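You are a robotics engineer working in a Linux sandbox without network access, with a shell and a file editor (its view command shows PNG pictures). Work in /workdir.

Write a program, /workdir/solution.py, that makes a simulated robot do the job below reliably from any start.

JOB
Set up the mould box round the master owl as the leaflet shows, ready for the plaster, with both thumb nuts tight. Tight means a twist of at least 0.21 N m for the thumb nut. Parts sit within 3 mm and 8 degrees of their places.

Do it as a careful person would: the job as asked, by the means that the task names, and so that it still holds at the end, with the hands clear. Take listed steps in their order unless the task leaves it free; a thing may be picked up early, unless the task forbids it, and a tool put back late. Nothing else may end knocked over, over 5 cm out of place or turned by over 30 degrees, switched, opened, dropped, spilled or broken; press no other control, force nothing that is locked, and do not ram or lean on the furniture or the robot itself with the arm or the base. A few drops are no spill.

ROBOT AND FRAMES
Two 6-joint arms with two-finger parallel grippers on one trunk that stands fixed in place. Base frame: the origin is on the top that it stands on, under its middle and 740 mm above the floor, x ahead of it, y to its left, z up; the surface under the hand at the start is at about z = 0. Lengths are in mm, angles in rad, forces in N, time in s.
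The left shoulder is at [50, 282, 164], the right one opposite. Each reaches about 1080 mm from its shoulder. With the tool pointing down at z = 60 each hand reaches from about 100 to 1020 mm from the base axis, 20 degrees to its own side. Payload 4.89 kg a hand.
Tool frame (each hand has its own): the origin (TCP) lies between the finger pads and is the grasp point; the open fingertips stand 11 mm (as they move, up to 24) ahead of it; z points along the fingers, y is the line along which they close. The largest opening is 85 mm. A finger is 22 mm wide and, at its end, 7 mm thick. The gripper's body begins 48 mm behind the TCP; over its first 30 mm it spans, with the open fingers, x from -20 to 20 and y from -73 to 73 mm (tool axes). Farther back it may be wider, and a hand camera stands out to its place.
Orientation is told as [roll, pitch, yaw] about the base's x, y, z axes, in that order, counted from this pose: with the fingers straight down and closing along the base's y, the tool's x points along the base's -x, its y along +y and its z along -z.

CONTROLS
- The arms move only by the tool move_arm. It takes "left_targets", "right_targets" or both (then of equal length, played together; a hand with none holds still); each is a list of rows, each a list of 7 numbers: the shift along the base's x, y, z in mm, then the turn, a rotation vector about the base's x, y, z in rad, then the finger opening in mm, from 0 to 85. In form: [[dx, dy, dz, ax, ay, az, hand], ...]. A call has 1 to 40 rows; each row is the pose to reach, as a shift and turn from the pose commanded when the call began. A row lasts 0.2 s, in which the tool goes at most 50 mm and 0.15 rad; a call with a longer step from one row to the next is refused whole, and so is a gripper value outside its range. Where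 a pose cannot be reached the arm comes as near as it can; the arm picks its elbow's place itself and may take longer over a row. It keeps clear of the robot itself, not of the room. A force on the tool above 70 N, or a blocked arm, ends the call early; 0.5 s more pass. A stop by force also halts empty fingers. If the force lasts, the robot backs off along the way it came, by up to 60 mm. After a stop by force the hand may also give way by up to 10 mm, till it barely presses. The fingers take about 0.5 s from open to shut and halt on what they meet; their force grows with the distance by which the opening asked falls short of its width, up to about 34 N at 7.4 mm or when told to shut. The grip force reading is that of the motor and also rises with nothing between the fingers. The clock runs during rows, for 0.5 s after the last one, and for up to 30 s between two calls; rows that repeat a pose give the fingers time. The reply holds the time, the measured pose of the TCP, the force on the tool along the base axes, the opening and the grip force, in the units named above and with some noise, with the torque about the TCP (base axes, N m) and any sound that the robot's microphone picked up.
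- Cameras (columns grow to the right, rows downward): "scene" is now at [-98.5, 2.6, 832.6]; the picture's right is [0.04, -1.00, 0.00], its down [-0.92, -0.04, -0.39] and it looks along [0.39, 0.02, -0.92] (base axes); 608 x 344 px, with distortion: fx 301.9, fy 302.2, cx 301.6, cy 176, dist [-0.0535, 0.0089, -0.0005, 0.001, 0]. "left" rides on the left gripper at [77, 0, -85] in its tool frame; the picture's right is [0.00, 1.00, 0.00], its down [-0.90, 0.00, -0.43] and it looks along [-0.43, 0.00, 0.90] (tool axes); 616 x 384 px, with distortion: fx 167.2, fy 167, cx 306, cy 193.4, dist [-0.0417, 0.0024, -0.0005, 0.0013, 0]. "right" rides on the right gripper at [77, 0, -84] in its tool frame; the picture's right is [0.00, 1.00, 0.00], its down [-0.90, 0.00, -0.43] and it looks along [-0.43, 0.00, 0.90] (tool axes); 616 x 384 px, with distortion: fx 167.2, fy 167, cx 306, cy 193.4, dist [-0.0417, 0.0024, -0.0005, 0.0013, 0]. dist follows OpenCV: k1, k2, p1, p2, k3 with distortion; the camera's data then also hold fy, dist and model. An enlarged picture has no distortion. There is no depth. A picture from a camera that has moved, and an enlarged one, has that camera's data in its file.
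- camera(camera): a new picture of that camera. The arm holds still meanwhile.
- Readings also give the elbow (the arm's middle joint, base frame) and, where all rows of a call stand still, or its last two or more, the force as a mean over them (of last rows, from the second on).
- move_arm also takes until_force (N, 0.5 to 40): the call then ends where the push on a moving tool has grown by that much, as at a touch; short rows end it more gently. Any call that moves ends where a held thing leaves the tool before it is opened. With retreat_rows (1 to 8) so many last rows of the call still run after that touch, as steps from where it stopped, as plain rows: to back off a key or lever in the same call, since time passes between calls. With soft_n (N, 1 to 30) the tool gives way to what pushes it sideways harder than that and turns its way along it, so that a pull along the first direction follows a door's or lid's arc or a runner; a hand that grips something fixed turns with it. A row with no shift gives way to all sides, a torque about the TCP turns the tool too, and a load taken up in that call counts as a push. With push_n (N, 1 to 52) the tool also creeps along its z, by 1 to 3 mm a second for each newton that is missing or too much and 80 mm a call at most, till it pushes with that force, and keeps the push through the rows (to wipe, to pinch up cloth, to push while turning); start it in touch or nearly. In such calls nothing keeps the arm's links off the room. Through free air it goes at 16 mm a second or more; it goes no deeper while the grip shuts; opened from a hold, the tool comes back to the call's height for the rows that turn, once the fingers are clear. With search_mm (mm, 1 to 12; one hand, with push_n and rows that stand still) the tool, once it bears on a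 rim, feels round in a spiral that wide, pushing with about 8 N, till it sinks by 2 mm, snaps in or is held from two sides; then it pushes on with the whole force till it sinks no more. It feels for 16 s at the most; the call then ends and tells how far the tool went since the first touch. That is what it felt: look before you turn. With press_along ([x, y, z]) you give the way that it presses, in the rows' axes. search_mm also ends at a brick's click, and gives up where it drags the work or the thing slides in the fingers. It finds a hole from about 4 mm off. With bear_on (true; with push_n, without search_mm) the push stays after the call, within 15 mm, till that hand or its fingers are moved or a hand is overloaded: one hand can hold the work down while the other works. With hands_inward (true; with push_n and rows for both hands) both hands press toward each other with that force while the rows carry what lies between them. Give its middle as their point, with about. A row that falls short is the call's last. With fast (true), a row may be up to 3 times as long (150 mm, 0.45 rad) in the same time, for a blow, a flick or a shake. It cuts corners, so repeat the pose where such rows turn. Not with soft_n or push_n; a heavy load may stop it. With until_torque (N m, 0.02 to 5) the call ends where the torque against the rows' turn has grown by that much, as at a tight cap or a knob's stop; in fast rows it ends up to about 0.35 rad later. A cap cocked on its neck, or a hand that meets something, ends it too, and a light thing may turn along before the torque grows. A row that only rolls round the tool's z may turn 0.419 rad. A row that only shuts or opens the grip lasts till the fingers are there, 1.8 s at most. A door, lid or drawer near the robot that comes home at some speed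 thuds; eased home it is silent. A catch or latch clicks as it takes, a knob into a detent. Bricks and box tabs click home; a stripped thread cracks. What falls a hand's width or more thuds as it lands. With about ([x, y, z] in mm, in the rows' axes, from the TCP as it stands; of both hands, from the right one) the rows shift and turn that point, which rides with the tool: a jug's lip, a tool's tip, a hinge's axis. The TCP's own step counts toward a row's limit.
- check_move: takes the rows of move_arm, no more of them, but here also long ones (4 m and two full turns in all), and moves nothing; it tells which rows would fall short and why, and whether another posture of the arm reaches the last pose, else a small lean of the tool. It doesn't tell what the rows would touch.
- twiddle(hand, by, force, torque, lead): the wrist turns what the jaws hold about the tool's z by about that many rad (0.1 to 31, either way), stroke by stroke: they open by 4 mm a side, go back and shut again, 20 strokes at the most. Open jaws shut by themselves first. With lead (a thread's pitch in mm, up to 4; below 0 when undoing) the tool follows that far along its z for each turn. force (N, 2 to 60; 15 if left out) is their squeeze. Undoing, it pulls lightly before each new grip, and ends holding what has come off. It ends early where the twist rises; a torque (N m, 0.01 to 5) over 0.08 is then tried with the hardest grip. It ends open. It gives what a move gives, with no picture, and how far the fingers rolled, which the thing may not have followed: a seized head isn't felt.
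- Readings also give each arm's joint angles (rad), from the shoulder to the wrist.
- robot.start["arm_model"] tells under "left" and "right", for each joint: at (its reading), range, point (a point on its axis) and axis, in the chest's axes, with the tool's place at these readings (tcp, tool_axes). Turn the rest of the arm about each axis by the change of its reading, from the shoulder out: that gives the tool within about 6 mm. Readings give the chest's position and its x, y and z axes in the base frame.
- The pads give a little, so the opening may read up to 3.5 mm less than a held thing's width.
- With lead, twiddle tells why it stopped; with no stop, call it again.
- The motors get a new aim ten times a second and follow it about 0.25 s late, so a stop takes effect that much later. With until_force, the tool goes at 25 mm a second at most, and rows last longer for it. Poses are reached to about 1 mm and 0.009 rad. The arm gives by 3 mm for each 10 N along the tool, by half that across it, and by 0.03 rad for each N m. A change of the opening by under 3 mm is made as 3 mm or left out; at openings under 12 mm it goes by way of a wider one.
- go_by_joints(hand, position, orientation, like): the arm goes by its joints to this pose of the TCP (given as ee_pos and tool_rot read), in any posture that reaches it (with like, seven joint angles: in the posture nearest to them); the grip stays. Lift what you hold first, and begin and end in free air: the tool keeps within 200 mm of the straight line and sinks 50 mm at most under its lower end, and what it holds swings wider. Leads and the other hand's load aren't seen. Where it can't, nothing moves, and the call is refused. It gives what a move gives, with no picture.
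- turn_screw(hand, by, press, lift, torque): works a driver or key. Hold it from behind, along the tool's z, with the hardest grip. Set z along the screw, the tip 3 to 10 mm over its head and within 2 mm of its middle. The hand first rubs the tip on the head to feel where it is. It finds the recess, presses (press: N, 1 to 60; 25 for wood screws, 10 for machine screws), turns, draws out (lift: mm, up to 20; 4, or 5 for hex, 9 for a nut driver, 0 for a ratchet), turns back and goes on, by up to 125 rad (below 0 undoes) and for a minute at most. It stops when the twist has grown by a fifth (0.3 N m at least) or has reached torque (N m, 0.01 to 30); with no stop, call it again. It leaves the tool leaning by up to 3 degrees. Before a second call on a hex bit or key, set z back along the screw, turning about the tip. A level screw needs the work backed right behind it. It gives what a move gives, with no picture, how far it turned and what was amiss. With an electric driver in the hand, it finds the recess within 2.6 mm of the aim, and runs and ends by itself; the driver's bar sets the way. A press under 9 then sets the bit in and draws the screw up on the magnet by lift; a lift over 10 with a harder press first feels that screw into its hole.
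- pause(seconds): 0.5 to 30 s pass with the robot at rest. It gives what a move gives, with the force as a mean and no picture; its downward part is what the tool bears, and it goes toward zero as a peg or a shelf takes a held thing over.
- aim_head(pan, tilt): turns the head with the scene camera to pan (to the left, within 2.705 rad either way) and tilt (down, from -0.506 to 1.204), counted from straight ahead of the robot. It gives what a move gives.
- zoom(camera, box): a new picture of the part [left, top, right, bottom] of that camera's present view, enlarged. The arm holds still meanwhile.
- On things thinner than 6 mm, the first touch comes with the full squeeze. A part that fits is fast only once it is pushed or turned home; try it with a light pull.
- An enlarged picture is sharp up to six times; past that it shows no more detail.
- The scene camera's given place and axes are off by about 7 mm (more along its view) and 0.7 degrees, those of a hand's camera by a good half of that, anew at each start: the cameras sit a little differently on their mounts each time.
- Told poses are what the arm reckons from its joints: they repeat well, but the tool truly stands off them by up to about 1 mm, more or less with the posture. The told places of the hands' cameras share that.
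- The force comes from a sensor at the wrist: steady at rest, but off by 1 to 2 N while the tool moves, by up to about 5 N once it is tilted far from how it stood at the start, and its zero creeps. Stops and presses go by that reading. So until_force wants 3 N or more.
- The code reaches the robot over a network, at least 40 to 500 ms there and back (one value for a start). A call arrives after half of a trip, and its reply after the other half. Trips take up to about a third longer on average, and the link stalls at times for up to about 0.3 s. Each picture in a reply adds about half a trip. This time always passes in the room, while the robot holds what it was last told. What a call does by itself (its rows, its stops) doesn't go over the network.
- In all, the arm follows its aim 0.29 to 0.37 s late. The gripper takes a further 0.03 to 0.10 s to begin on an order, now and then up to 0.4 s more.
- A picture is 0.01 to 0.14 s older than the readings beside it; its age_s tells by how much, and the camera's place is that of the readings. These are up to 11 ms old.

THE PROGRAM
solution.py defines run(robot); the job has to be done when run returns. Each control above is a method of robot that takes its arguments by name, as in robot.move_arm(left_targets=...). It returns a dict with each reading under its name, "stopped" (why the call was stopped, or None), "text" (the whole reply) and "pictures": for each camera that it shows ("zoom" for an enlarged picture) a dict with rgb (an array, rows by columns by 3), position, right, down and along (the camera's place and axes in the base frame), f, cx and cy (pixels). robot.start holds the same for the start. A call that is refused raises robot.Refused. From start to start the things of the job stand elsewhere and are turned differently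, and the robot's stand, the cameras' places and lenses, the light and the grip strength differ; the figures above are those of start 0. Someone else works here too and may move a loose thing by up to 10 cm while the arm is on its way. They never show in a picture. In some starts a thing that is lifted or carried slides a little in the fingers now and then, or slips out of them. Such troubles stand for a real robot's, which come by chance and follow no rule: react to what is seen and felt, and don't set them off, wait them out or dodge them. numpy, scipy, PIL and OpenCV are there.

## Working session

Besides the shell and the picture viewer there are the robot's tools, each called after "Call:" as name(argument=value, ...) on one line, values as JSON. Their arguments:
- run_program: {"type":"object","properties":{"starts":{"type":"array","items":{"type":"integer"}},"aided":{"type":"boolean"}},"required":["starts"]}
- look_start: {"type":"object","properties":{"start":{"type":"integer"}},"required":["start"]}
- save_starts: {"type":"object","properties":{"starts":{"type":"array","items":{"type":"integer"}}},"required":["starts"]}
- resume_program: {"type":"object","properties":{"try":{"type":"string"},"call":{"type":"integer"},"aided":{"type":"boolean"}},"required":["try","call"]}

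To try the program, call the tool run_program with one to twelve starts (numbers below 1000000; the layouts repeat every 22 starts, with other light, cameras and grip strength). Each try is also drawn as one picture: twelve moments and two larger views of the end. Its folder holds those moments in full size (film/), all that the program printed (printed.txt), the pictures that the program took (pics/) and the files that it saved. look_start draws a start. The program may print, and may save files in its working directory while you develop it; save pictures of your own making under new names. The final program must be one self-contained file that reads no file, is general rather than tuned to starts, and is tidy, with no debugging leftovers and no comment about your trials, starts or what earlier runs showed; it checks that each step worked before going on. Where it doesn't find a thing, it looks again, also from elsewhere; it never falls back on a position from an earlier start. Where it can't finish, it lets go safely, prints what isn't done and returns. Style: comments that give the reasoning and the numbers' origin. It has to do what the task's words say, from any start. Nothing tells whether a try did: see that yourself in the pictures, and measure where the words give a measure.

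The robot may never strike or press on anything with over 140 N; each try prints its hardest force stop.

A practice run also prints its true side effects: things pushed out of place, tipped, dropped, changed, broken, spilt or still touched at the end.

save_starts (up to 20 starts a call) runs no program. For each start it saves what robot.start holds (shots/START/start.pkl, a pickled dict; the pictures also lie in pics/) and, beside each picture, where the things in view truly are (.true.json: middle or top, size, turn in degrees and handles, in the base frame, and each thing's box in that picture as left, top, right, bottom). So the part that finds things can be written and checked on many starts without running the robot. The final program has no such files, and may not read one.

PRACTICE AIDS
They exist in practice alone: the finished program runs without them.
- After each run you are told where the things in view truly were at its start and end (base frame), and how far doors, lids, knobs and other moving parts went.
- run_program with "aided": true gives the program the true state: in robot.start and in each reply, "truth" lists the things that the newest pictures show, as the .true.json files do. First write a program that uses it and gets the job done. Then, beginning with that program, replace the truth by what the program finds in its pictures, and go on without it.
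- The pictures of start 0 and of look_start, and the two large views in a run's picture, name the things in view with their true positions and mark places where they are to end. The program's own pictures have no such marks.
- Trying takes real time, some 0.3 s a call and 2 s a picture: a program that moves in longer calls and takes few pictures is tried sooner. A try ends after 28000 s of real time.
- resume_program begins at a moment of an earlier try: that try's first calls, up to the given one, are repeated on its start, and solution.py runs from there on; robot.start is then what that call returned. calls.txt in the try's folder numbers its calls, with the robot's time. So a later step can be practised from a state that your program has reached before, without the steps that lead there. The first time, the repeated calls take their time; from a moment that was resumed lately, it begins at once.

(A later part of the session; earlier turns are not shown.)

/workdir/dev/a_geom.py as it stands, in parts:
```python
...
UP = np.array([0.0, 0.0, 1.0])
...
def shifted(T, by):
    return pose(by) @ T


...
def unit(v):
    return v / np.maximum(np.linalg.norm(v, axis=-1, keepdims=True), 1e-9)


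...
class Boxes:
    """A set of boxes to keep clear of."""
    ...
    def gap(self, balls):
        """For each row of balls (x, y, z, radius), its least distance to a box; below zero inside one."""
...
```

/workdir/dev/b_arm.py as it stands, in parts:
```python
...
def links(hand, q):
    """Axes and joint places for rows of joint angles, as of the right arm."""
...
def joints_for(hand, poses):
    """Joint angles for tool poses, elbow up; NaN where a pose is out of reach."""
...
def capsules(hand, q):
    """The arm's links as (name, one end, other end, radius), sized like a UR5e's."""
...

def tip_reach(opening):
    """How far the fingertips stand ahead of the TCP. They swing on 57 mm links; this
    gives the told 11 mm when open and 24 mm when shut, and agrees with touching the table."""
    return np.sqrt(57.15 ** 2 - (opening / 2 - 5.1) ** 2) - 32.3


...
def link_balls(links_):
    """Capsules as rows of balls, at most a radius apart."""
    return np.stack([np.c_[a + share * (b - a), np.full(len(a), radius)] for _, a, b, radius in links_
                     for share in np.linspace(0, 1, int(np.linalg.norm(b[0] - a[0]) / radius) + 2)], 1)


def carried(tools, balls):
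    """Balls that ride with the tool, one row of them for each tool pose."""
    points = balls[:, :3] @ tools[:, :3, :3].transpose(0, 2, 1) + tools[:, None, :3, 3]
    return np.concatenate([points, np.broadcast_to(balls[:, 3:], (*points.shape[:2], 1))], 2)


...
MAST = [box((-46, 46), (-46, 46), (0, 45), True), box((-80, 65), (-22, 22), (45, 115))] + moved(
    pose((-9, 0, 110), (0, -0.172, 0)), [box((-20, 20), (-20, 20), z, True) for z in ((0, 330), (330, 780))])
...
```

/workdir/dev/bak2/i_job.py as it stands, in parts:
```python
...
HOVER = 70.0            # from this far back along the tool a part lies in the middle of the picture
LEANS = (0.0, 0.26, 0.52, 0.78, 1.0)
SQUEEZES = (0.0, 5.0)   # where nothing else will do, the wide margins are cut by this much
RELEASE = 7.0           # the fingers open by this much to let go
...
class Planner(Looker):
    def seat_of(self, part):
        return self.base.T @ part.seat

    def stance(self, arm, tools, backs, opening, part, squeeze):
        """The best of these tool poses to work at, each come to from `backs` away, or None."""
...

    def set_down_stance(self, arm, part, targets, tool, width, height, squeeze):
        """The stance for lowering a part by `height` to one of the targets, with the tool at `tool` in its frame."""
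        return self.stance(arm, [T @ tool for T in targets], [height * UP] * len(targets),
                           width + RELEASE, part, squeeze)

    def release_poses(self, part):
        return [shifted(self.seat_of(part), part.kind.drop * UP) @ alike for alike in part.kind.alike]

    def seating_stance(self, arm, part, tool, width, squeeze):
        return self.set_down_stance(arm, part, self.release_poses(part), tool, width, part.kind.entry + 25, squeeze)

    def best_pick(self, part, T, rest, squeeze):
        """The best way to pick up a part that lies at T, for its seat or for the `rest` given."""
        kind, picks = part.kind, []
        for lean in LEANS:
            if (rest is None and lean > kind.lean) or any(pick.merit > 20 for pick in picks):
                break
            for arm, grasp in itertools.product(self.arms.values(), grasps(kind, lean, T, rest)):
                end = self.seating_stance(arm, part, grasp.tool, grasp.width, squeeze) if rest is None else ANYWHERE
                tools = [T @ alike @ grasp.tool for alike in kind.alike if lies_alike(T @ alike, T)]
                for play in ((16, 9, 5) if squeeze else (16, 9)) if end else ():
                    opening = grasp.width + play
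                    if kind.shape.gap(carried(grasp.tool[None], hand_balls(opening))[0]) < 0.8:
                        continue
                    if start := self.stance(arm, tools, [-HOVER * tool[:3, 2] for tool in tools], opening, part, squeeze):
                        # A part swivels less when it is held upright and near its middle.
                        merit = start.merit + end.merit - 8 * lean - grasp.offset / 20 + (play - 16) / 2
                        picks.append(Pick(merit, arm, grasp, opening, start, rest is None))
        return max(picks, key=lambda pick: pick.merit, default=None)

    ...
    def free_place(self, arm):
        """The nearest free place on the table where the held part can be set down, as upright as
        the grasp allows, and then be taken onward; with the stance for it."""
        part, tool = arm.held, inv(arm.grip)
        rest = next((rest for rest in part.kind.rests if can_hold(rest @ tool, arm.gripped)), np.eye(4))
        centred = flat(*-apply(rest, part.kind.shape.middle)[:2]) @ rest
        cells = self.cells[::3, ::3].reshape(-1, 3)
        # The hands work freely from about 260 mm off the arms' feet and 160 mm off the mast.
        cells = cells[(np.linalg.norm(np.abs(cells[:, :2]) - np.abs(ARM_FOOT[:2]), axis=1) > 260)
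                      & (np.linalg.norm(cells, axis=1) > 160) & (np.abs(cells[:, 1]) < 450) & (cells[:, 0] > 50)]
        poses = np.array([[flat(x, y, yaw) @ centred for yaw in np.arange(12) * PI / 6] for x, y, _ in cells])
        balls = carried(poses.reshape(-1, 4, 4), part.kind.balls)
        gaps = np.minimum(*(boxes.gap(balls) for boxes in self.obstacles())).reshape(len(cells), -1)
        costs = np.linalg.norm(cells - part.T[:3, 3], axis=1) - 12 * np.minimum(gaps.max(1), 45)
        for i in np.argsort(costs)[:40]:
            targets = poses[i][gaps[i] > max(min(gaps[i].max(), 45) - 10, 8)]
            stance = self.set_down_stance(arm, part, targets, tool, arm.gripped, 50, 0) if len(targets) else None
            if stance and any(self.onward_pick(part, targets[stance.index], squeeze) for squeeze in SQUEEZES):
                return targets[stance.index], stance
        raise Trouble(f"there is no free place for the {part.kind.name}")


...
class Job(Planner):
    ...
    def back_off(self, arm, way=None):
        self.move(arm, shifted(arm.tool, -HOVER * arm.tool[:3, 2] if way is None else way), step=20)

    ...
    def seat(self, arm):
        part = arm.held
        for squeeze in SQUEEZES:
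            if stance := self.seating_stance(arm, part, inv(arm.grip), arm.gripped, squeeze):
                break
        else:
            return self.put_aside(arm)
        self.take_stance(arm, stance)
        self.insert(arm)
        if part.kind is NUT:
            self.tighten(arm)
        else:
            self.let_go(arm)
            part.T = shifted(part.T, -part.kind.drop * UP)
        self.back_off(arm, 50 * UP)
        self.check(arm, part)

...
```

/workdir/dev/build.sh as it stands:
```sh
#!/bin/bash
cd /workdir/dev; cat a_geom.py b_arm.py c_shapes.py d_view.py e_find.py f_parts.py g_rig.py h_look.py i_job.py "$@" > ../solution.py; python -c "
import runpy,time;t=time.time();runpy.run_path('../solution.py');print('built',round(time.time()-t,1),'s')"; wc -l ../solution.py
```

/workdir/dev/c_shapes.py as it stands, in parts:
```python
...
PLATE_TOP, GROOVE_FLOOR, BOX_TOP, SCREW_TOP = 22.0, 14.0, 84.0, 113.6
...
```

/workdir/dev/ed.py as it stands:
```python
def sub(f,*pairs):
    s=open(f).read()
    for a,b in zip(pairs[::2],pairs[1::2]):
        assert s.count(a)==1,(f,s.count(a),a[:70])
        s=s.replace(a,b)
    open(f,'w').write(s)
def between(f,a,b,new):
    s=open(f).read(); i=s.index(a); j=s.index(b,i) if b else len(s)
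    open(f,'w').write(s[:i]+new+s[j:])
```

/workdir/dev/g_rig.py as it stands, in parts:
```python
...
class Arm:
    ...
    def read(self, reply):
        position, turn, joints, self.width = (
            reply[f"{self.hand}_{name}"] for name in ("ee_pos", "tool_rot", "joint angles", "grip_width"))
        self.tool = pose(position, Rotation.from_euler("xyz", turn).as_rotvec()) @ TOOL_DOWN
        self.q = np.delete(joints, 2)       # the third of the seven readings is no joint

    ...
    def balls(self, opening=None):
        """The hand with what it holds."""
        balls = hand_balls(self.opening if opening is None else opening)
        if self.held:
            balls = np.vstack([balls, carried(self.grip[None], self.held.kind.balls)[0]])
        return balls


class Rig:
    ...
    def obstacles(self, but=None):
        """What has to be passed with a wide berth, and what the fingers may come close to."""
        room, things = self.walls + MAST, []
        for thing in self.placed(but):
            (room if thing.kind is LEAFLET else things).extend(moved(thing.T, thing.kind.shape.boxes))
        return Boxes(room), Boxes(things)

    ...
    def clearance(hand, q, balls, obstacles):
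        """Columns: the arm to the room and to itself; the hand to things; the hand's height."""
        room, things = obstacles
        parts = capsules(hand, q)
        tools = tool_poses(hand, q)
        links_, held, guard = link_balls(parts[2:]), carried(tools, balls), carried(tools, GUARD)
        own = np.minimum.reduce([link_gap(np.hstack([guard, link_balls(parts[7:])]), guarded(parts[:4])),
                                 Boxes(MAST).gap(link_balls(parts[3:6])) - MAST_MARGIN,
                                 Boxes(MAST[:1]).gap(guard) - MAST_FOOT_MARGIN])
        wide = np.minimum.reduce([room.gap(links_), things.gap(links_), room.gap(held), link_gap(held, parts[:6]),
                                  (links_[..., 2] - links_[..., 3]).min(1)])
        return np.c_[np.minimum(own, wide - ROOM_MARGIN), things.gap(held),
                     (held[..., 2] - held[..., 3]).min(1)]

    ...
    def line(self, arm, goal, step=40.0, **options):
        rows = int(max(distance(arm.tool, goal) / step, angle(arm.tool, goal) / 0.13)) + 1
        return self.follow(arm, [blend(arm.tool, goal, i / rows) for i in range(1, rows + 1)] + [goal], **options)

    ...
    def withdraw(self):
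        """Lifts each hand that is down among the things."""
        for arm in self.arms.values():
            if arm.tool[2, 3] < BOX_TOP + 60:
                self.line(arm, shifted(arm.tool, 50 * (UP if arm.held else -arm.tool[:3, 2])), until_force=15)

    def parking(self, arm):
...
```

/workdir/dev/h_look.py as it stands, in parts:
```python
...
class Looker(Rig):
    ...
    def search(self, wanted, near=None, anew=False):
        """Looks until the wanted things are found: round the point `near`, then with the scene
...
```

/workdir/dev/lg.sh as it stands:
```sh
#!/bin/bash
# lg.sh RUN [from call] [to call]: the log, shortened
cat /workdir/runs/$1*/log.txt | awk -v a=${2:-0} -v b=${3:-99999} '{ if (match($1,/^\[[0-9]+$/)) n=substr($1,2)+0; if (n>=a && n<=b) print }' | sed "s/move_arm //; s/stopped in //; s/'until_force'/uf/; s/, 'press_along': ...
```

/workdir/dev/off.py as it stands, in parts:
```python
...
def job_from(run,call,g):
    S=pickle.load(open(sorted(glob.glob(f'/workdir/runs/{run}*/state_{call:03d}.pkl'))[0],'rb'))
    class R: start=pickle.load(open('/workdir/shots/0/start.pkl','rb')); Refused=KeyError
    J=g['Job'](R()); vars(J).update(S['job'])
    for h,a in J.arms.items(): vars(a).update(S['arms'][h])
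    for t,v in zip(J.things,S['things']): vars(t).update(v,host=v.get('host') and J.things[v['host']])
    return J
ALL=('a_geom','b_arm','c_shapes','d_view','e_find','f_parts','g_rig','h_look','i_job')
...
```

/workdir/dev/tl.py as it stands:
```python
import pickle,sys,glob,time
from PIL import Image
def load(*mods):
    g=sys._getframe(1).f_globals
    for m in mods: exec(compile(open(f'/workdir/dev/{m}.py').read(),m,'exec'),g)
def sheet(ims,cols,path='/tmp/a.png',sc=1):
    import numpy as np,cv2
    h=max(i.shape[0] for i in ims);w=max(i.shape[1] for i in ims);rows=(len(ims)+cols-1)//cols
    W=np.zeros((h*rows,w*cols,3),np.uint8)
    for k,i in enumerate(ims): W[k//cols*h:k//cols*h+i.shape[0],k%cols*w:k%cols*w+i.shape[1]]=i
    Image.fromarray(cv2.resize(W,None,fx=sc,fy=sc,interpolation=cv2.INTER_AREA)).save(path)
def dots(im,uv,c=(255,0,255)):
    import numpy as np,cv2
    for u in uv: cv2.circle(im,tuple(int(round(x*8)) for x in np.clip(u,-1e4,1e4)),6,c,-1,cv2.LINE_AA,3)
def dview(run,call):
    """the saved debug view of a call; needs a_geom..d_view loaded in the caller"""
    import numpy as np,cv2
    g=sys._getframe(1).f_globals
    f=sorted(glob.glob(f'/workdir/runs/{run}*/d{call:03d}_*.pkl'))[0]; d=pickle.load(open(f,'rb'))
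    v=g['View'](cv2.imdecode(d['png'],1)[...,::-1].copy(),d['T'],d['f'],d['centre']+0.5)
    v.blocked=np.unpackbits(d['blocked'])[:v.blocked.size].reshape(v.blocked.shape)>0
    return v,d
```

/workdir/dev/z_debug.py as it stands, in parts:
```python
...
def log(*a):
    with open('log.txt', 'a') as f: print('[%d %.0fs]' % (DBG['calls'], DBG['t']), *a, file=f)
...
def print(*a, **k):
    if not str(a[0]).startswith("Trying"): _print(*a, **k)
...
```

View /tmp/a.png

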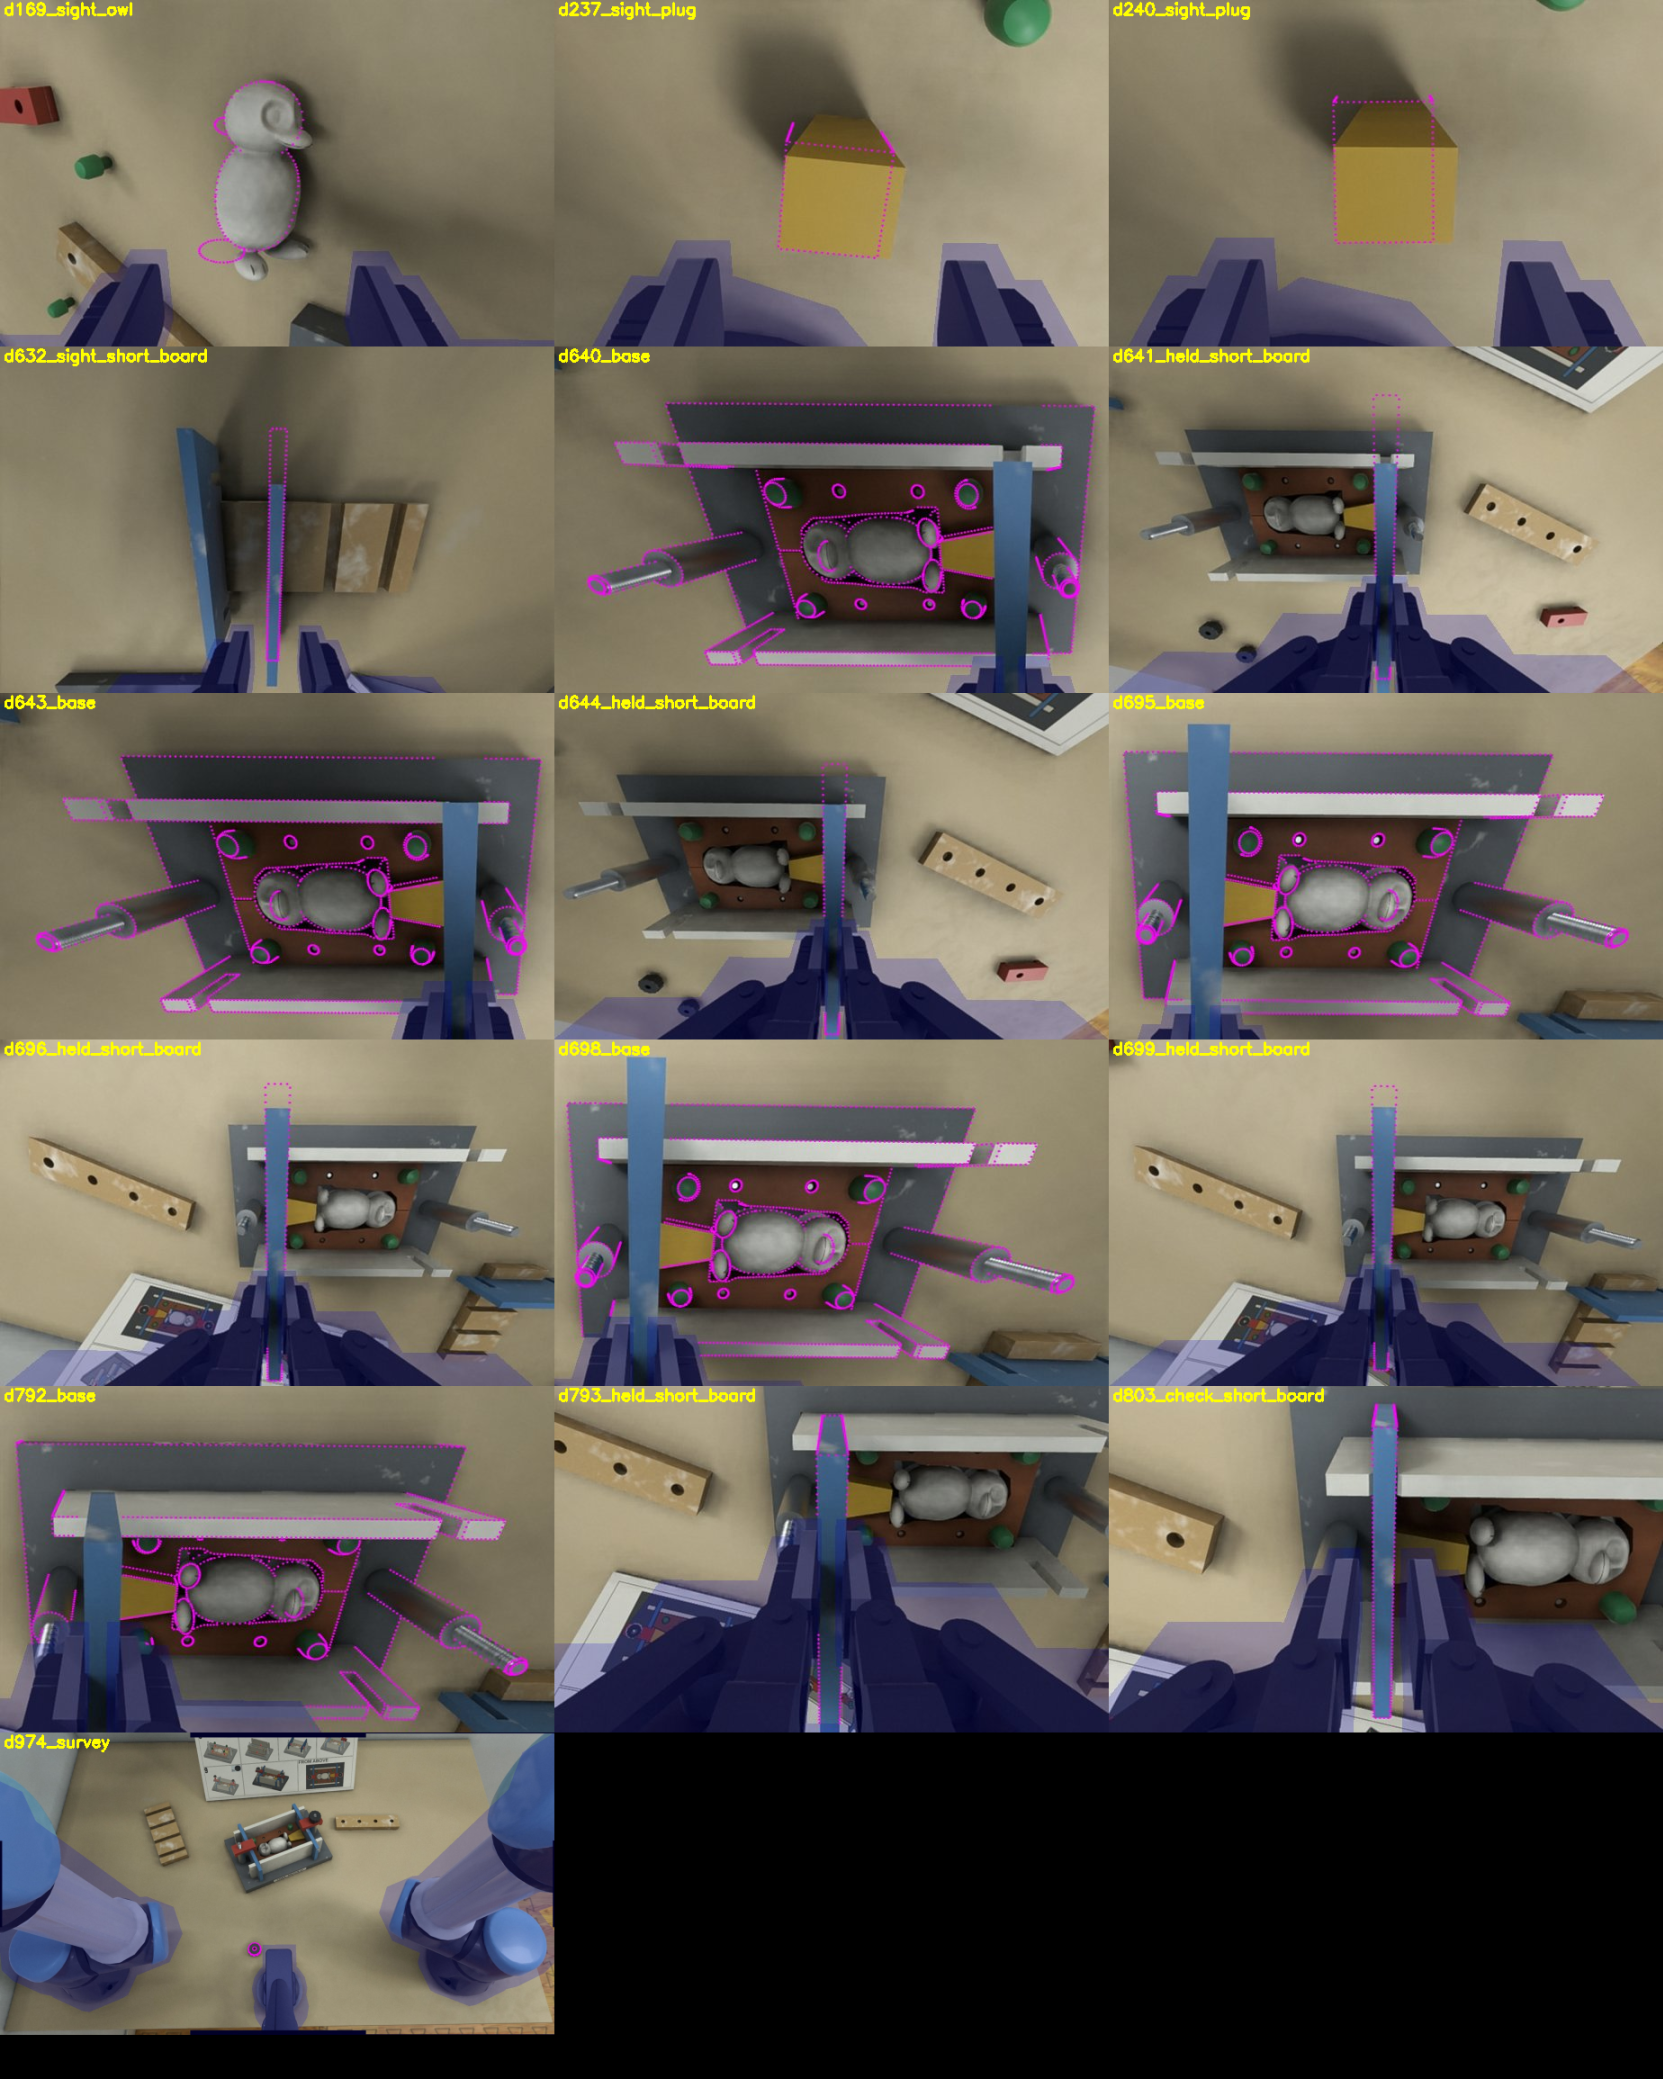

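```bash
cd /workdir/dev; grep -h "leant\|blocked" ../runs/024*/log.txt | cut -c1-400; grep -l "leant" ../runs/*/log.txt; ls ../runs/024_start27 | grep -v "^d[0-9]\|^state"; cat > /tmp/o.py <<'E'
from off import *
load(*ALL)
v,d=dview('024_start27',454)
for h,(tool,q,w,g) in d['arms'].items():
    print(h,tool[:3,3],tool[:3,2],q)
    for n,a,b,r in capsules(h,q): print('  ',n,a[0],b[0],r,Boxes(MAST).gap(link_balls([(n,a,b,r)])))
tool,q,w,g=d['arms']['left']
for dz in (0,-25,-50):
    q=joints_for('left',shifted(tool,dz*UP))[0]
    print(dz,[(n,a[0].round(),b[0].round(),Boxes(MAST).gap(link_balls([(n,a,b,r)]))[0].round()) for n,a,b,r in capsules('left',q)[5:7]])
print([(n,T[:3,3].round()) for n,T in d['things'][:4]])
E
PYTHONPATH=.:$PYTHONPATH python /tmp/o.py
```

```text
[455 612s]      move_arm {'until_force': 3} z 36.00 F [2.1, -0.5, -2.0] M [-0.09, -0.04, -0.19] w 14.4 | the left forearm leant on something, up to 76 N / hardest press of base, trunk or arm so far: 75 N / stops so far: 1 / stopped in row 20 (left hand): the arm was blocked (forearm on something outside)
[456 613s]      move_arm {} z 36.30 F [2.1, -0.5, -1.8] M [-0.09, -0.01, -0.2] w 22.0 | the left forearm leant on something, up to 19 N / hardest press of base, trunk or arm so far: 75 N / stops so far: 1
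[457 614s]      move_arm {} z 51.10 F [2.3, -0.7, -2.3] M [-0.09, -0.04, -0.19] w 22.4 | left hand out of reach, approached as far as the arm can: row 3 (row 3: the arm would meet the robot's body; short by 19.0 mm and 0.0 rad) / the left forearm leant on something, up to 15 N / hardest press of base, trunk or arm so far: 75 N / stops so far: 1
[921 1233s]      move_arm {'until_force': 15} z 105.50 F [0.2, 1.3, -0.1] M [-0.16, 0.03, 0.0] w 0.0 | the left forearm leant on something, up to 74 N / hardest press of base, trunk or arm so far: 75 N / stops so far: 2 / stopped in row 1 (left hand): the arm was blocked (forearm on something outside)
[961 1444s]      move_arm {} z 178.70 F [0.4, 1.8, -0.3] M [-0.24, 0.07, 0.0] w 85.2 | the left forearm leant on something, up to 58 N / hardest press of base, trunk or arm so far: 75 N / stops so far: 3 / stopped in row 4 (left hand): the arm was blocked (forearm on something outside)
[961 1444s] TROUBLE the left arm did not get there: stopped in row 4 (left hand): the arm was blocked (forearm on something outside); the commanded pose is now the measured one
../runs/024_start27/log.txt
calls.txt
film
film.png
log.txt
pics
printed.txt
solution.py
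left [ 305.6 -243.    74.1] [ 0.75 -0.43 -0.5 ] [ 1.22  0.8   1.86  3.59  2.16 -2.75]
   foot [ 60. 420.   4.] [ 60. 420.  34.] 75 [60.]
   column [ 60. 420.  64.] [ 60. 420. 184.] 60 [60.]
   shoulder [ 24.37 406.8  164.  ] [-88.16 365.11 164.  ] 60 [60.]
   upper [-69.4  372.06 164.  ] [ 29.89 104.04 443.83] 52 [60.]
   elbow [140.18 125.85 461.32] [ 27.66  84.16 461.32] 58 [49.85]
   fore [158.94 132.79 461.32] [222.38 -38.45 114.45] 40 [60.]
   wrist1 [241.13 -31.5  114.45] [109.85 -80.13 114.45] 41 [32.42]
   wrist2 [101.21 -76.96 106.43] [ 126.13 -144.23  202.63] 41 [24.82]
   wrist3 [ 108.99 -130.    204.55] [ 208.42 -186.92  138.98] 41 [60.]
right [ 526.6 -377.8  372.5] [-0.  0. -1.] [-0.2  -0.1   1.6   1.5   1.57  0.  ]
   foot [  60. -420.    4.] [  60. -420.   34.] 75 [60.]
   column [  60. -420.   64.] [  60. -420.  184.] 60 [60.]
   shoulder [  67.62 -382.77  164.  ] [  91.7  -265.21  164.  ] 60 [60.]
   upper [  87.69 -284.81  164.  ] [  49.35 -276.95  562.08] 52 [60.]
   elbow [  24.68 -385.21  586.96] [  48.75 -267.65  586.96] 58 [60.]
   fore [  20.67 -404.8   586.96] [ 403.76 -483.25  614.3 ] 40 [60.]
   wrist1 [ 399.75 -502.85  614.3 ] [ 427.84 -365.69  614.3 ] 41 [60.]
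   wrist2 [ 419.44 -356.83  614.35] [ 537.   -380.91  613.75] 41 [60.]
   wrist3 [ 527.29 -378.99  633.8 ] [ 526.74 -378.37  501.8 ] 41 [60.]
0 [('fore', array([159., 133., 461.]), array([222., -38., 114.]), np.float64(60.0)), ('wrist1', array([241., -31., 114.]), array([109., -80., 114.]), np.float64(32.0))]
-25 [('fore', array([164., 118., 444.]), array([222., -38.,  89.]), np.float64(60.0)), ('wrist1', array([241., -31.,  89.]), array([109., -80.,  89.]), np.float64(32.0))]
-50 [('fore', array([169., 104., 426.]), array([222., -38.,  64.]), np.float64(60.0)), ('wrist1', array([241., -31.,  64.]), array([109., -80.,  64.]), np.float64(32.0))]
[('leaflet', array([521.,   2.,   0.])), ('base', array([359.,  -2.,  -0.])), ('rack', array([417., 300.,  -0.])), ('stud block', array([ 440., -244.,   -0.]))]
```

```bash
cd /workdir/dev; ls ../runs/024_start27/pics | sed -n '1,3p'; ls ../runs/024_start27/pics | wc -l; W=260 ./lg.sh 024_start27 910 924 | sed 's/| hardest.*far: [0-9]//'; cat > /tmp/o.py <<'E'
from off import *
load(*ALL)
for call,dzs in ((913,(0,20,30,40)),(951,(0,50,90))):
    v,d=dview('024_start27',call)
    tool,q,w,g=d['arms']['left']; print(call,tool[:3,3],tool[:3,2],q,'right',d['arms']['right'][1])
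    for dz in dzs:
        q=joints_for('left',shifted(tool,dz*UP))[0]
        print(dz,[(n,*a[0].round().astype(int).tolist(),'>',*b[0].round().astype(int).tolist(),int(Boxes(MAST).gap(link_balls([(n,a,b,r)]))[0])) for n,a,b,r in capsules('left',q)[4:8]])
E
PYTHONPATH=.:$PYTHONPATH python /tmp/o.py
```

```text
1000_zoom.json
1000_zoom.png
1010_zoom.json
340
[910 1217s] CHECK 13 claw True (-0.55 0.39 -0.54 | -6 -10 0) e 0.99
[910 1217s] plan 0.3s 14 thumb nut [107. 113. 0.] ('left', 'lean', 0.0, 'open', 45.1, 'park', [-0.9, 1.6], 'seat', 'down', array([ 0., -0., -1.]))
[912 1220s] {} z 100.70 F [0.2, 1.1, -0.2] M [-0.13, 0.03, -0.01] w 44.8 
[913 1220s] sight thumb nut (-0.17 -0.26 0.00 | 0 -0 23)[-0. -0. -1.] q 0.83
[913 1220s] plan 0.2s 14 thumb nut [107. 113. 0.] ('left', 'lean', 0.0, 'open', 45.1, 'park', [-0.9, 1.6], 'seat', 'down', array([-0., -0., -1.]))
[915 1222s] {} z 100.40 F [0.3, 1.0, -0.6] M [-0.12, 0.05, -0.01] w 44.8 
[916 1226s] {uf: 5} z 30.40 F [0.1, 1.4, 0.0] M [-0.2, 0.0, 0.0] w 44.8 
[917 1227s] {} z 30.50 F [0.1, 1.3, -0.3] M [-0.17, 0.0, -0.01] w 29.6 
[917 1227s] grip 29.6 27.7 [0.1, 1.3, -0.3]
[918 1229s] {} z 85.20 F [0.2, 1.2, -1.0] M [-0.17, 0.02, -0.02] w 29.6 
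[918 1229s] DROP 14 thumb nut
[919 1230s] {} z 100.30 F [0.0, 1.1, -1.2] M [-0.14, -0.01, 0.0] w 33.5 
[920 1231s] {} z 100.30 F [0.0, 1.0, -1.1] M [-0.13, 0.0, -0.02] w 0.0 
[920 1231s] TROUBLE the thumb nut slipped out of the hand
[921 1233s] {uf: 15} z 105.50 F [0.2, 1.3, -0.1] M [-0.16, 0.03, 0.0] w 0.0 | the left forearm leant on something, up to 74 N / hardest press of base, trunk or arm so far: 75 N / stops so far: 2 / row 1: the arm was blocked (forearm on something outside)
[921 1233s] look_at [106.52 113.03 0. ]
[923 1235s] {} z 180.10 F [-0.3, 1.2, -0.9] M [-0.17, -0.05, -0.02] w 85.2 
[924 1235s] survey 1.0s found [('thumb nut', 107, 113)] missing []
[924 1235s] plan 0.2s 14 thumb nut [107. 113. 0.] ('left', 'lean', 0.0, 'open', 45.1, 'park', [-0.9, 1.6], 'seat', 'down', array([-0., -0., -1.]))
913 [107.3 113.4 100.7] [-0.  0. -1.] [ 0.97 -0.35  2.52  2.17  1.57  0.88] right [-0.9  -0.1   1.6   1.5   1.57 -0.01]
0 [('elbow', -44, 523, 564, '>', -143, 455, 564, 60), ('fore', -27, 535, 564, '>', 156, 268, 343, 60), ('wrist1', 172, 279, 343, '>', 57, 200, 343, 60), ('wrist2', 46, 204, 343, '>', 113, 105, 343, 60)]
20 [('elbow', -53, 537, 558, '>', -152, 469, 558, 60), ('fore', -36, 548, 558, '>', 156, 268, 363, 60), ('wrist1', 172, 279, 363, '>', 57, 200, 363, 60), ('wrist2', 46, 204, 363, '>', 113, 105, 363, 60)]
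30 [('elbow', -57, 543, 555, '>', -156, 475, 555, 60), ('fore', -40, 554, 555, '>', 156, 268, 373, 60), ('wrist1', 172, 279, 373, '>', 57, 200, 373, 60), ('wrist2', 46, 204, 373, '>', 113, 105, 373, 60)]
40 [('elbow', -61, 548, 552, '>', -160, 480, 552, 60), ('fore', -44, 559, 552, '>', 156, 268, 383, 60), ('wrist1', 172, 279, 383, '>', 57, 200, 383, 60), ('wrist2', 46, 204, 383, '>', 113, 105, 383, 60)]
951 [101.7  62.6  95.2] [-0.25 -0.07 -0.97] [ 0.9  -0.19  2.42  2.13  1.33  1.16] right [-0.9  -0.1   1.6   1.5   1.57 -0.01]
0 [('elbow', -10, 465, 582, '>', -104, 389, 582, 60), ('fore', 5, 477, 582, '>', 198, 237, 339, 60), ('wrist1', 214, 249, 339, '>', 105, 162, 339, 60), ('wrist2', 93, 165, 340, '>', 168, 72, 328, 60)]
50 [('elbow', -34, 494, 573, '>', -128, 419, 573, 60), ('fore', -19, 507, 573, '>', 198, 237, 389, 60), ('wrist1', 214, 249, 389, '>', 105, 162, 389, 60), ('wrist2', 93, 165, 390, '>', 168, 72, 378, 60)]
90 [('elbow', -48, 511, 566, '>', -141, 436, 566, 60), ('fore', -32, 523, 566, '>', 198, 237, 429, 60), ('wrist1', 214, 249, 429, '>', 105, 162, 429, 60), ('wrist2', 93, 165, 430, '>', 168, 72, 418, 60)]
```

View /workdir/runs/024_start27/film.png

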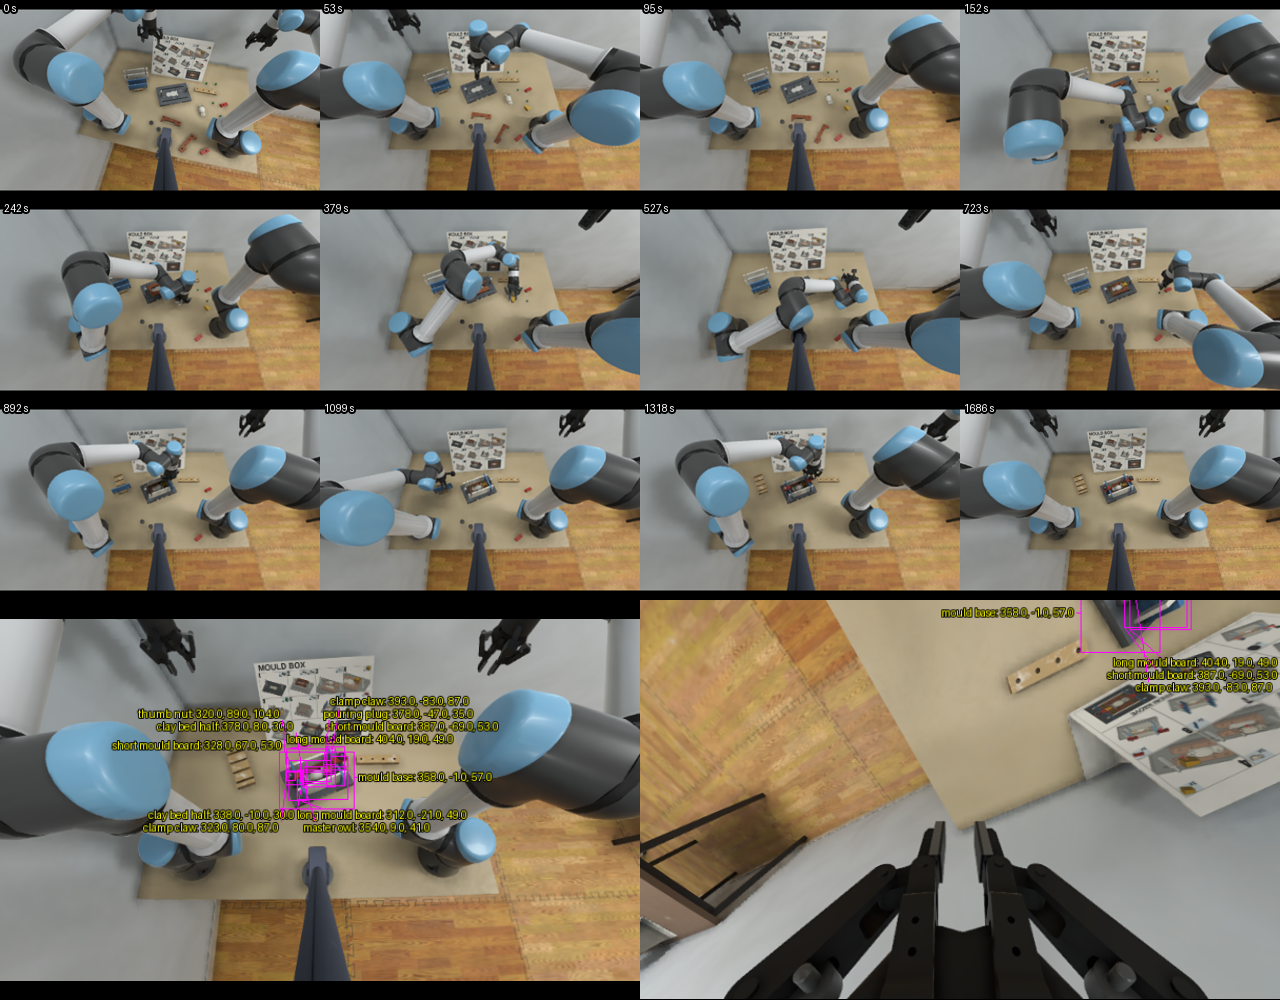

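```bash
cd /workdir/dev; grep -h "table" ../runs/02[0-3]*/log.txt | cut -c1-120; cat > /tmp/o.py <<'E'
from off import *
load(*ALL)
J=job_from('023_start27',163,globals()); print(J.table)
for call,dzs in ((913,(0,5)),(951,(0,50,84))):
    v,d=dview('024_start27',call)
    tool,q,w,g=d['arms']['left']
    for dz in dzs:
        q=joints_for('left',shifted(tool,dz*UP))[0]
        print(call,dz,[(n,round(max(a[0,1],b[0,1])+r)) for n,a,b,r in capsules('left',q)[2:7]], links('left',q)['knee'], links('left',q)['fore'])
v,d=dview('024_start27',454); tool=d['arms']['left'][0]; q=joints_for('left',shifted(tool,-38*UP))[0]; k=links('left',q); print(k['wrist'],k['fore'],k['side'],k['knee'])
import re
# the nearest that each earlier view had the forearm to the wall and the table
out=[]
for f in glob.glob('../runs/02[0-4]*/d*.pkl'):
    d=pickle.load(open(f,'rb'))
    for h,(tool,q,w,g) in d['arms'].items():
        k=links(h,q); out.append((k['wrist'][0,2],k['knee'][0,1],f[8:]))
print(sorted(out)[:8]); print(sorted(out,key=lambda o:-o[1])[:8])
E
PYTHONPATH=.:$PYTHONPATH python /tmp/o.py
```

```text
[32 40s] table [-111.31 -648.01  744.96  544.58] base [330.41 -29.29] -82.2
[32 41s] table [ -75.29 -546.63  742.56  646.58] base [206.09  80.62] 175.4
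[32 39s] table [-109.6  -681.13  746.25  546.29] base [331.49 -36.49] -95.6
[32 41s] table [ -72.03 -547.32  746.14  645.13] base [152.67  95.5 ] 90.5
[32 50s] table [ -75.71 -550.02  747.17  646.49] base [301.91  73.39] -94.2
[32 38s] table [-115.07 -495.78  693.7   698.31] base [252.52  99.99] -85.0
[32 38s] table [ -77.87 -649.61  744.78  536.02] base [311.34 -55.18] -105.7
[32 51s] table [ -75.28 -550.15  750.95  647.51] base [341.63  29.53] -87.4
[32 49s] table [-126.56 -596.54  694.88  596.29] base [272.18  27.34] -84.0
[32 37s] table [ -80.78 -599.28  748.27  602.7 ] base [357.61  -0.79] -67.2
[32 49s] table [ -72.92 -607.06  745.76  593.4 ] base [307.13 -54.32] -90.1
[32 41s] table [ -71.96 -547.27  746.2   645.34] base [152.59  95.36] 90.6
[32 37s] table [ -80.67 -599.26  748.37  602.71] base [357.72  -0.81] -67.2
[32 49s] table [ -72.75 -607.43  745.94  592.74] base [307.2  -54.34] -90.2
[32 37s] table [ -80.72 -599.04  748.33  602.69] base [357.67  -0.75] -67.2
[32 49s] table [ -72.82 -607.52  745.86  592.61] base [307.15 -54.42] -90.2
[[ -80.72 -599.04]
 [ 748.33  602.69]]
913 0 [('shoulder', 459), ('upper', 506), ('elbow', 581), ('fore', 575), ('wrist1', 320)] [[-21.3  538.56 563.95]] [[ 0.47 -0.68 -0.56]]
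913 5 [('shoulder', 459), ('upper', 509), ('elbow', 585), ('fore', 578), ('wrist1', 320)] [[-23.8  542.21 562.33]] [[ 0.47 -0.69 -0.55]]
951 0 [('shoulder', 456), ('upper', 443), ('elbow', 523), ('fore', 517), ('wrist1', 290)] [[ 10.62 481.44 581.63]] [[ 0.49 -0.61 -0.62]]
951 50 [('shoulder', 456), ('upper', 472), ('elbow', 552), ('fore', 547), ('wrist1', 290)] [[-13.45 511.4  572.51]] [[ 0.55 -0.69 -0.47]]
951 84 [('shoulder', 456), ('upper', 485), ('elbow', 567), ('fore', 561), ('wrist1', 290)] [[-24.86 525.6  566.83]] [[ 0.58 -0.73 -0.37]]
[[228.53 -35.81  76.39]] [[ 0.14 -0.38 -0.91]] [[-0.94 -0.35  0.  ]] [[173.56 112.86 434.92]]
[(np.float64(114.45048944452259), np.float64(135.2251115977581), '024_start27/d454_held_stud.pkl'), (np.float64(130.97837545818444), np.float64(64.7094073692586), '024_start27/d394_held_stud.pkl'), (np.float64(141.11268170474608), np.float64(152.69038257144553), '020_start11/d124_held_owl.pkl'), (np.float64(206.20130292143136), np.float64(93.38913023151878), '024_start27/d342_held_stud.pkl'), (np.float64(226.03012192727044), np.float64(-380.10789159806615), '024_start27/d527_held_stud.pkl'), (np.float64(250.7201009446227), np.float64(313.4291069523871), '024_start27/d180_sight_owl.pkl'), (np.float64(251.3100860307349), np.float64(313.9850987435982), '024_start27/d169_sight_owl.pkl'), (np.float64(251.46373697612643), np.float64(-425.5614669908228), '020_start6/d108_sight_clay_half.pkl')]
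[(np.float64(357.75546821070577), np.float64(573.8710119745556), '020_start7/d198_check_stud.pkl'), (np.float64(357.75546821070577), np.float64(573.8710119745556), '020_start7/d197_base.pkl'), (np.float64(341.3548539299535), np.float64(565.791577915373), '020_start7/d188_base.pkl'), (np.float64(341.3548539299535), np.float64(565.791577915373), '020_start7/d189_held_stud.pkl'), (np.float64(346.19588404442493), np.float64(565.5877004774694), '021_start7/d266_base.pkl'), (np.float64(346.19588404442493), np.float64(565.5877004774694), '021_start7/d267_held_plug.pkl'), (np.float64(415.3326604636152), np.float64(563.5628861237788), '020_start11/d361_held_short_board.pkl'), (np.float64(415.3326604636152), np.float64(563.5628861237788), '020_start11/d360_base.pkl')]
```

```bash
cd /workdir/dev; cat > /tmp/o.py <<'E'
from off import *
load(*ALL)
import re,collections
G=collections.defaultdict(list)
for run in sorted(glob.glob('../runs/01[6-9]*')+glob.glob('../runs/02[0-3]*')):
    try: m=re.search(r'table \[([^\]]*)\]',open(run+'/log.txt').read())
    except: continue
    if not m: continue
    t=[float(x) for x in m.group(1).split()]
    for f in glob.glob(run+'/d*.pkl'):
        d=pickle.load(open(f,'rb'))
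        for h,(tool,q,w,g) in d['arms'].items():
            k=links(h,q); C=capsules(h,q)
            C+=[('A',k['knee']-40*k['fore']+7*k['side'],k['wrist']+40*k['fore']+7*k['side'],40),('B',k['knee']-10*k['fore']+7*k['side'],k['wrist']+20*k['fore']+7*k['side'],58)]
            for n,a,b,r in C:
                G[n].append((round(t[3]-max(a[0,1],b[0,1])-r),round(t[2]-max(a[0,0],b[0,0])-r),round(min(a[0,2],b[0,2])-r),f[8:24]))
for n,v in G.items(): print(n,len(v),'left',sorted(set((x[0],x[3][:11]) for x in v))[:4],'far',min(x[1] for x in v),'table',min(x[2] for x in v))
E
PYTHONPATH=.:$PYTHONPATH python /tmp/o.py; cat cov.py; grep -h "blocked\|leant" ../runs/012*/*.txt | head -3 | cut -c1-250
```

```text
foot 4000 left [(41, '021_start24'), (42, '018_start8/'), (50, '020_start10'), (51, '018_start6/')] far 559 table -71
column 4000 left [(56, '021_start24'), (57, '018_start8/'), (65, '020_start10'), (66, '018_start6/')] far 574 table 4
shoulder 4000 left [(66, '018_start8/'), (70, '018_start8/'), (71, '018_start9/'), (71, '021_start24')] far 418 table 104
upper 4000 left [(37, '021_start26'), (92, '018_start9/'), (97, '018_start8/'), (104, '018_start9/')] far 277 table 112
elbow 4000 left [(26, '021_start26'), (27, '021_start26'), (30, '020_start7/'), (32, '018_start7/')] far 248 table 269
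fore 4000 left [(32, '021_start26'), (34, '018_start8/'), (34, '020_start6/'), (36, '018_start7/')] far 123 table 101
wrist1 4000 left [(21, '018_start7/'), (21, '020_start7/'), (21, '021_start22'), (21, '021_start7/')] far 113 table 100
wrist2 4000 left [(104, '021_start22'), (105, '018_start7/'), (105, '020_start7/'), (105, '021_start22')] far 28 table 94
wrist3 4000 left [(109, '020_start7/'), (109, '021_start22'), (110, '018_start7/'), (110, '020_start7/')] far 35 table 105
A 4000 left [(8, '020_start7/'), (8, '021_start26'), (10, '018_start7/'), (18, '018_start7/')] far 87 table 70
B 4000 left [(8, '021_start26'), (11, '020_start7/'), (12, '018_start7/'), (13, '018_start7/')] far 87 table 68
from off import *
load(*ALL)
for s in eval(sys.argv[1]):
    J=layout(s,globals()); out=[]; t0=time.time()
    for part in J.parts:
        if part.T is None: out.append('?'); part.T=J.seat_of(part); continue
        try:
            p=J.plan(part); out.append(p.arm.hand[0].upper()+('%d'%round(np.arccos(min(-p.stance.tool[2,2],1))/.26)).strip('0')+('' if p.to_seat else 'a'))
        except Trouble as e: out.append('FAIL(%s %d %d)'%(part.kind.name,*part.T[:2,3]))
        part.T=J.seat_of(part)
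    print(s,' '.join(out),'%.0fs'%(time.time()-t0))
```

```bash
cd /workdir/dev; python cov.py 'range(12)' > /tmp/cov0.txt; cat > /tmp/p.py <<'E'
from ed import *
sub('b_arm.py','''def tip_reach(opening):''','''def stout(links_):
    """The links as the room meets them: the forearm is as thick as its elbow housing and overshoots
    both its joints by 22 mm; the others get 6 mm for their caps."""
    return [(name, a - 22 * unit(b - a), b + 22 * unit(b - a), 58) if name == "fore" else (name, a, b, radius + 6)
            for name, a, b, radius in links_]


def tip_reach(opening):''')
sub('g_rig.py','link_balls(parts[2:]), carried(tools, balls)','link_balls(stout(parts[2:])), carried(tools, balls)',
'''        """Lifts each hand that is down among the things."""
        for arm in self.arms.values():
            if arm.tool[2, 3] < BOX_TOP + 60:
                self.line(arm, shifted(arm.tool, 50 * (UP if arm.held else -arm.tool[:3, 2])), until_force=15)
''','''        """Lifts each hand that is down among the things, by 50 mm or as far as the arm has room."""
        for arm in self.arms.values():
            way = [shifted(arm.tool, step * (UP if arm.held else -arm.tool[:3, 2])) for step in range(0, 51, 10)]
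            q = joints_for(arm.hand, way)
            q = q[np.logical_and.accumulate(~np.isnan(q).any(1))]
            if arm.tool[2, 3] < BOX_TOP + 60 and len(q):
                room = self.clearance(arm.hand, q, arm.balls(), self.obstacles())[:, 0]
                steps = np.logical_and.accumulate(room >= min(room[0], 0) - 1).sum()
                self.line(arm, way[steps - 1], until_force=15)
''')
sub('i_job.py','''    def set_down_stance(self, arm, part, targets, tool, width, height, squeeze):
        """The stance for lowering a part by `height` to one of the targets, with the tool at `tool` in its frame."""
        return self.stance(arm, [T @ tool for T in targets], [height * UP] * len(targets),
                           width + RELEASE, part, squeeze)

    def release_poses(self, part):
        return [shifted(self.seat_of(part), part.kind.drop * UP) @ alike for alike in part.kind.alike]

    def seating_stance(self, arm, part, tool, width, squeeze):
        return self.set_down_stance(arm, part, self.release_poses(part), tool, width, part.kind.entry + 25, squeeze)
''','''    def table_stance(self, arm, part, tools, opening, squeeze):
        """The stance for picking up or setting down, which is done along the tool."""
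        return self.stance(arm, tools, [-HOVER * tool[:3, 2] for tool in tools], opening, part, squeeze)

    def seating_stance(self, arm, part, tool, width, squeeze):
        """The stance for lowering a part straight into its seat, with the tool at `tool` in its frame."""
        kind = part.kind
        tools = [shifted(self.seat_of(part), kind.drop * UP) @ alike @ tool for alike in kind.alike]
        return self.stance(arm, tools, [max(kind.entry + 25, CLEAR) * UP] * len(tools), width + RELEASE, part, squeeze)
''',
'''if start := self.stance(arm, tools, [-HOVER * tool[:3, 2] for tool in tools], opening, part, squeeze):''','''if start := self.table_stance(arm, part, tools, opening, squeeze):''',
'''            stance = self.set_down_stance(arm, part, targets, tool, arm.gripped, 50, 0) if len(targets) else None
''','''            stance = len(targets) and self.table_stance(arm, part, list(targets @ tool), arm.gripped + RELEASE, 0)
''',
'self.back_off(arm, 50 * UP)','self.back_off(arm, CLEAR * UP)',
'''LEANS = (''','''CLEAR = 50.0            # from this far above its seat it can be checked past the fingers
LEANS = (''')
E
PYTHONPATH=.:$PYTHONPATH python /tmp/p.py; python cov.py 'range(12)' > /tmp/cov1.txt; paste -d'\n' /tmp/cov0.txt /tmp/cov1.txt
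```

```text
0 R L R L R R R R L L R R L L1 R L 13s
0 R L R L R R R R L L R R L L1 R R 12s
1 L R1 R L1a R L R L ? ? ? ? R L R R 8s
1 L R1 R L1a R L R L ? ? ? ? R L R R 7s
2 L L L R L R L L L L L R R R R L 8s
2 L L L R L R L L L R R R R R R L 7s
3 R R R L R L R R L L L L R L R ? 5s
3 R R R L R L R R L L L L R L R ? 6s
4 L R L R L R R1a R L L L L L1 ? L1a R 10s
4 L R L R L L R1a R L L L R L1 ? L1a Ra 11s
5 L R R L R L R R L L L L R L R L2a 9s
5 L R R L R L R R L L L L R L R L2a 9s
6 L ? L L1a L R L L L L L L R L R L 9s
6 L ? L L1a L R L L L L L R R L R L 8s
7 R R R R L R L R R R R R R L1 ? ? 6s
7 R R R R L R L R R R R R R L1 ? ? 6s
8 L L R ? L R L ? L L L L L ? R R 5s
8 L L R ? L R L ? L L L L L ? R R 5s
9 L L R L L L R L L L L L L ? R R 6s
9 L L R L L L R L L L L L L ? R R 6s
10 L L L L L L L ? L L L L R ? R R 6s
10 L L L L L L L ? L L L L R ? R R 6s
11 R ? R1a L R R R L L L L L L L1 L R 8s
11 R ? R1a L R R R L L L L L L L1 R R 8s
```

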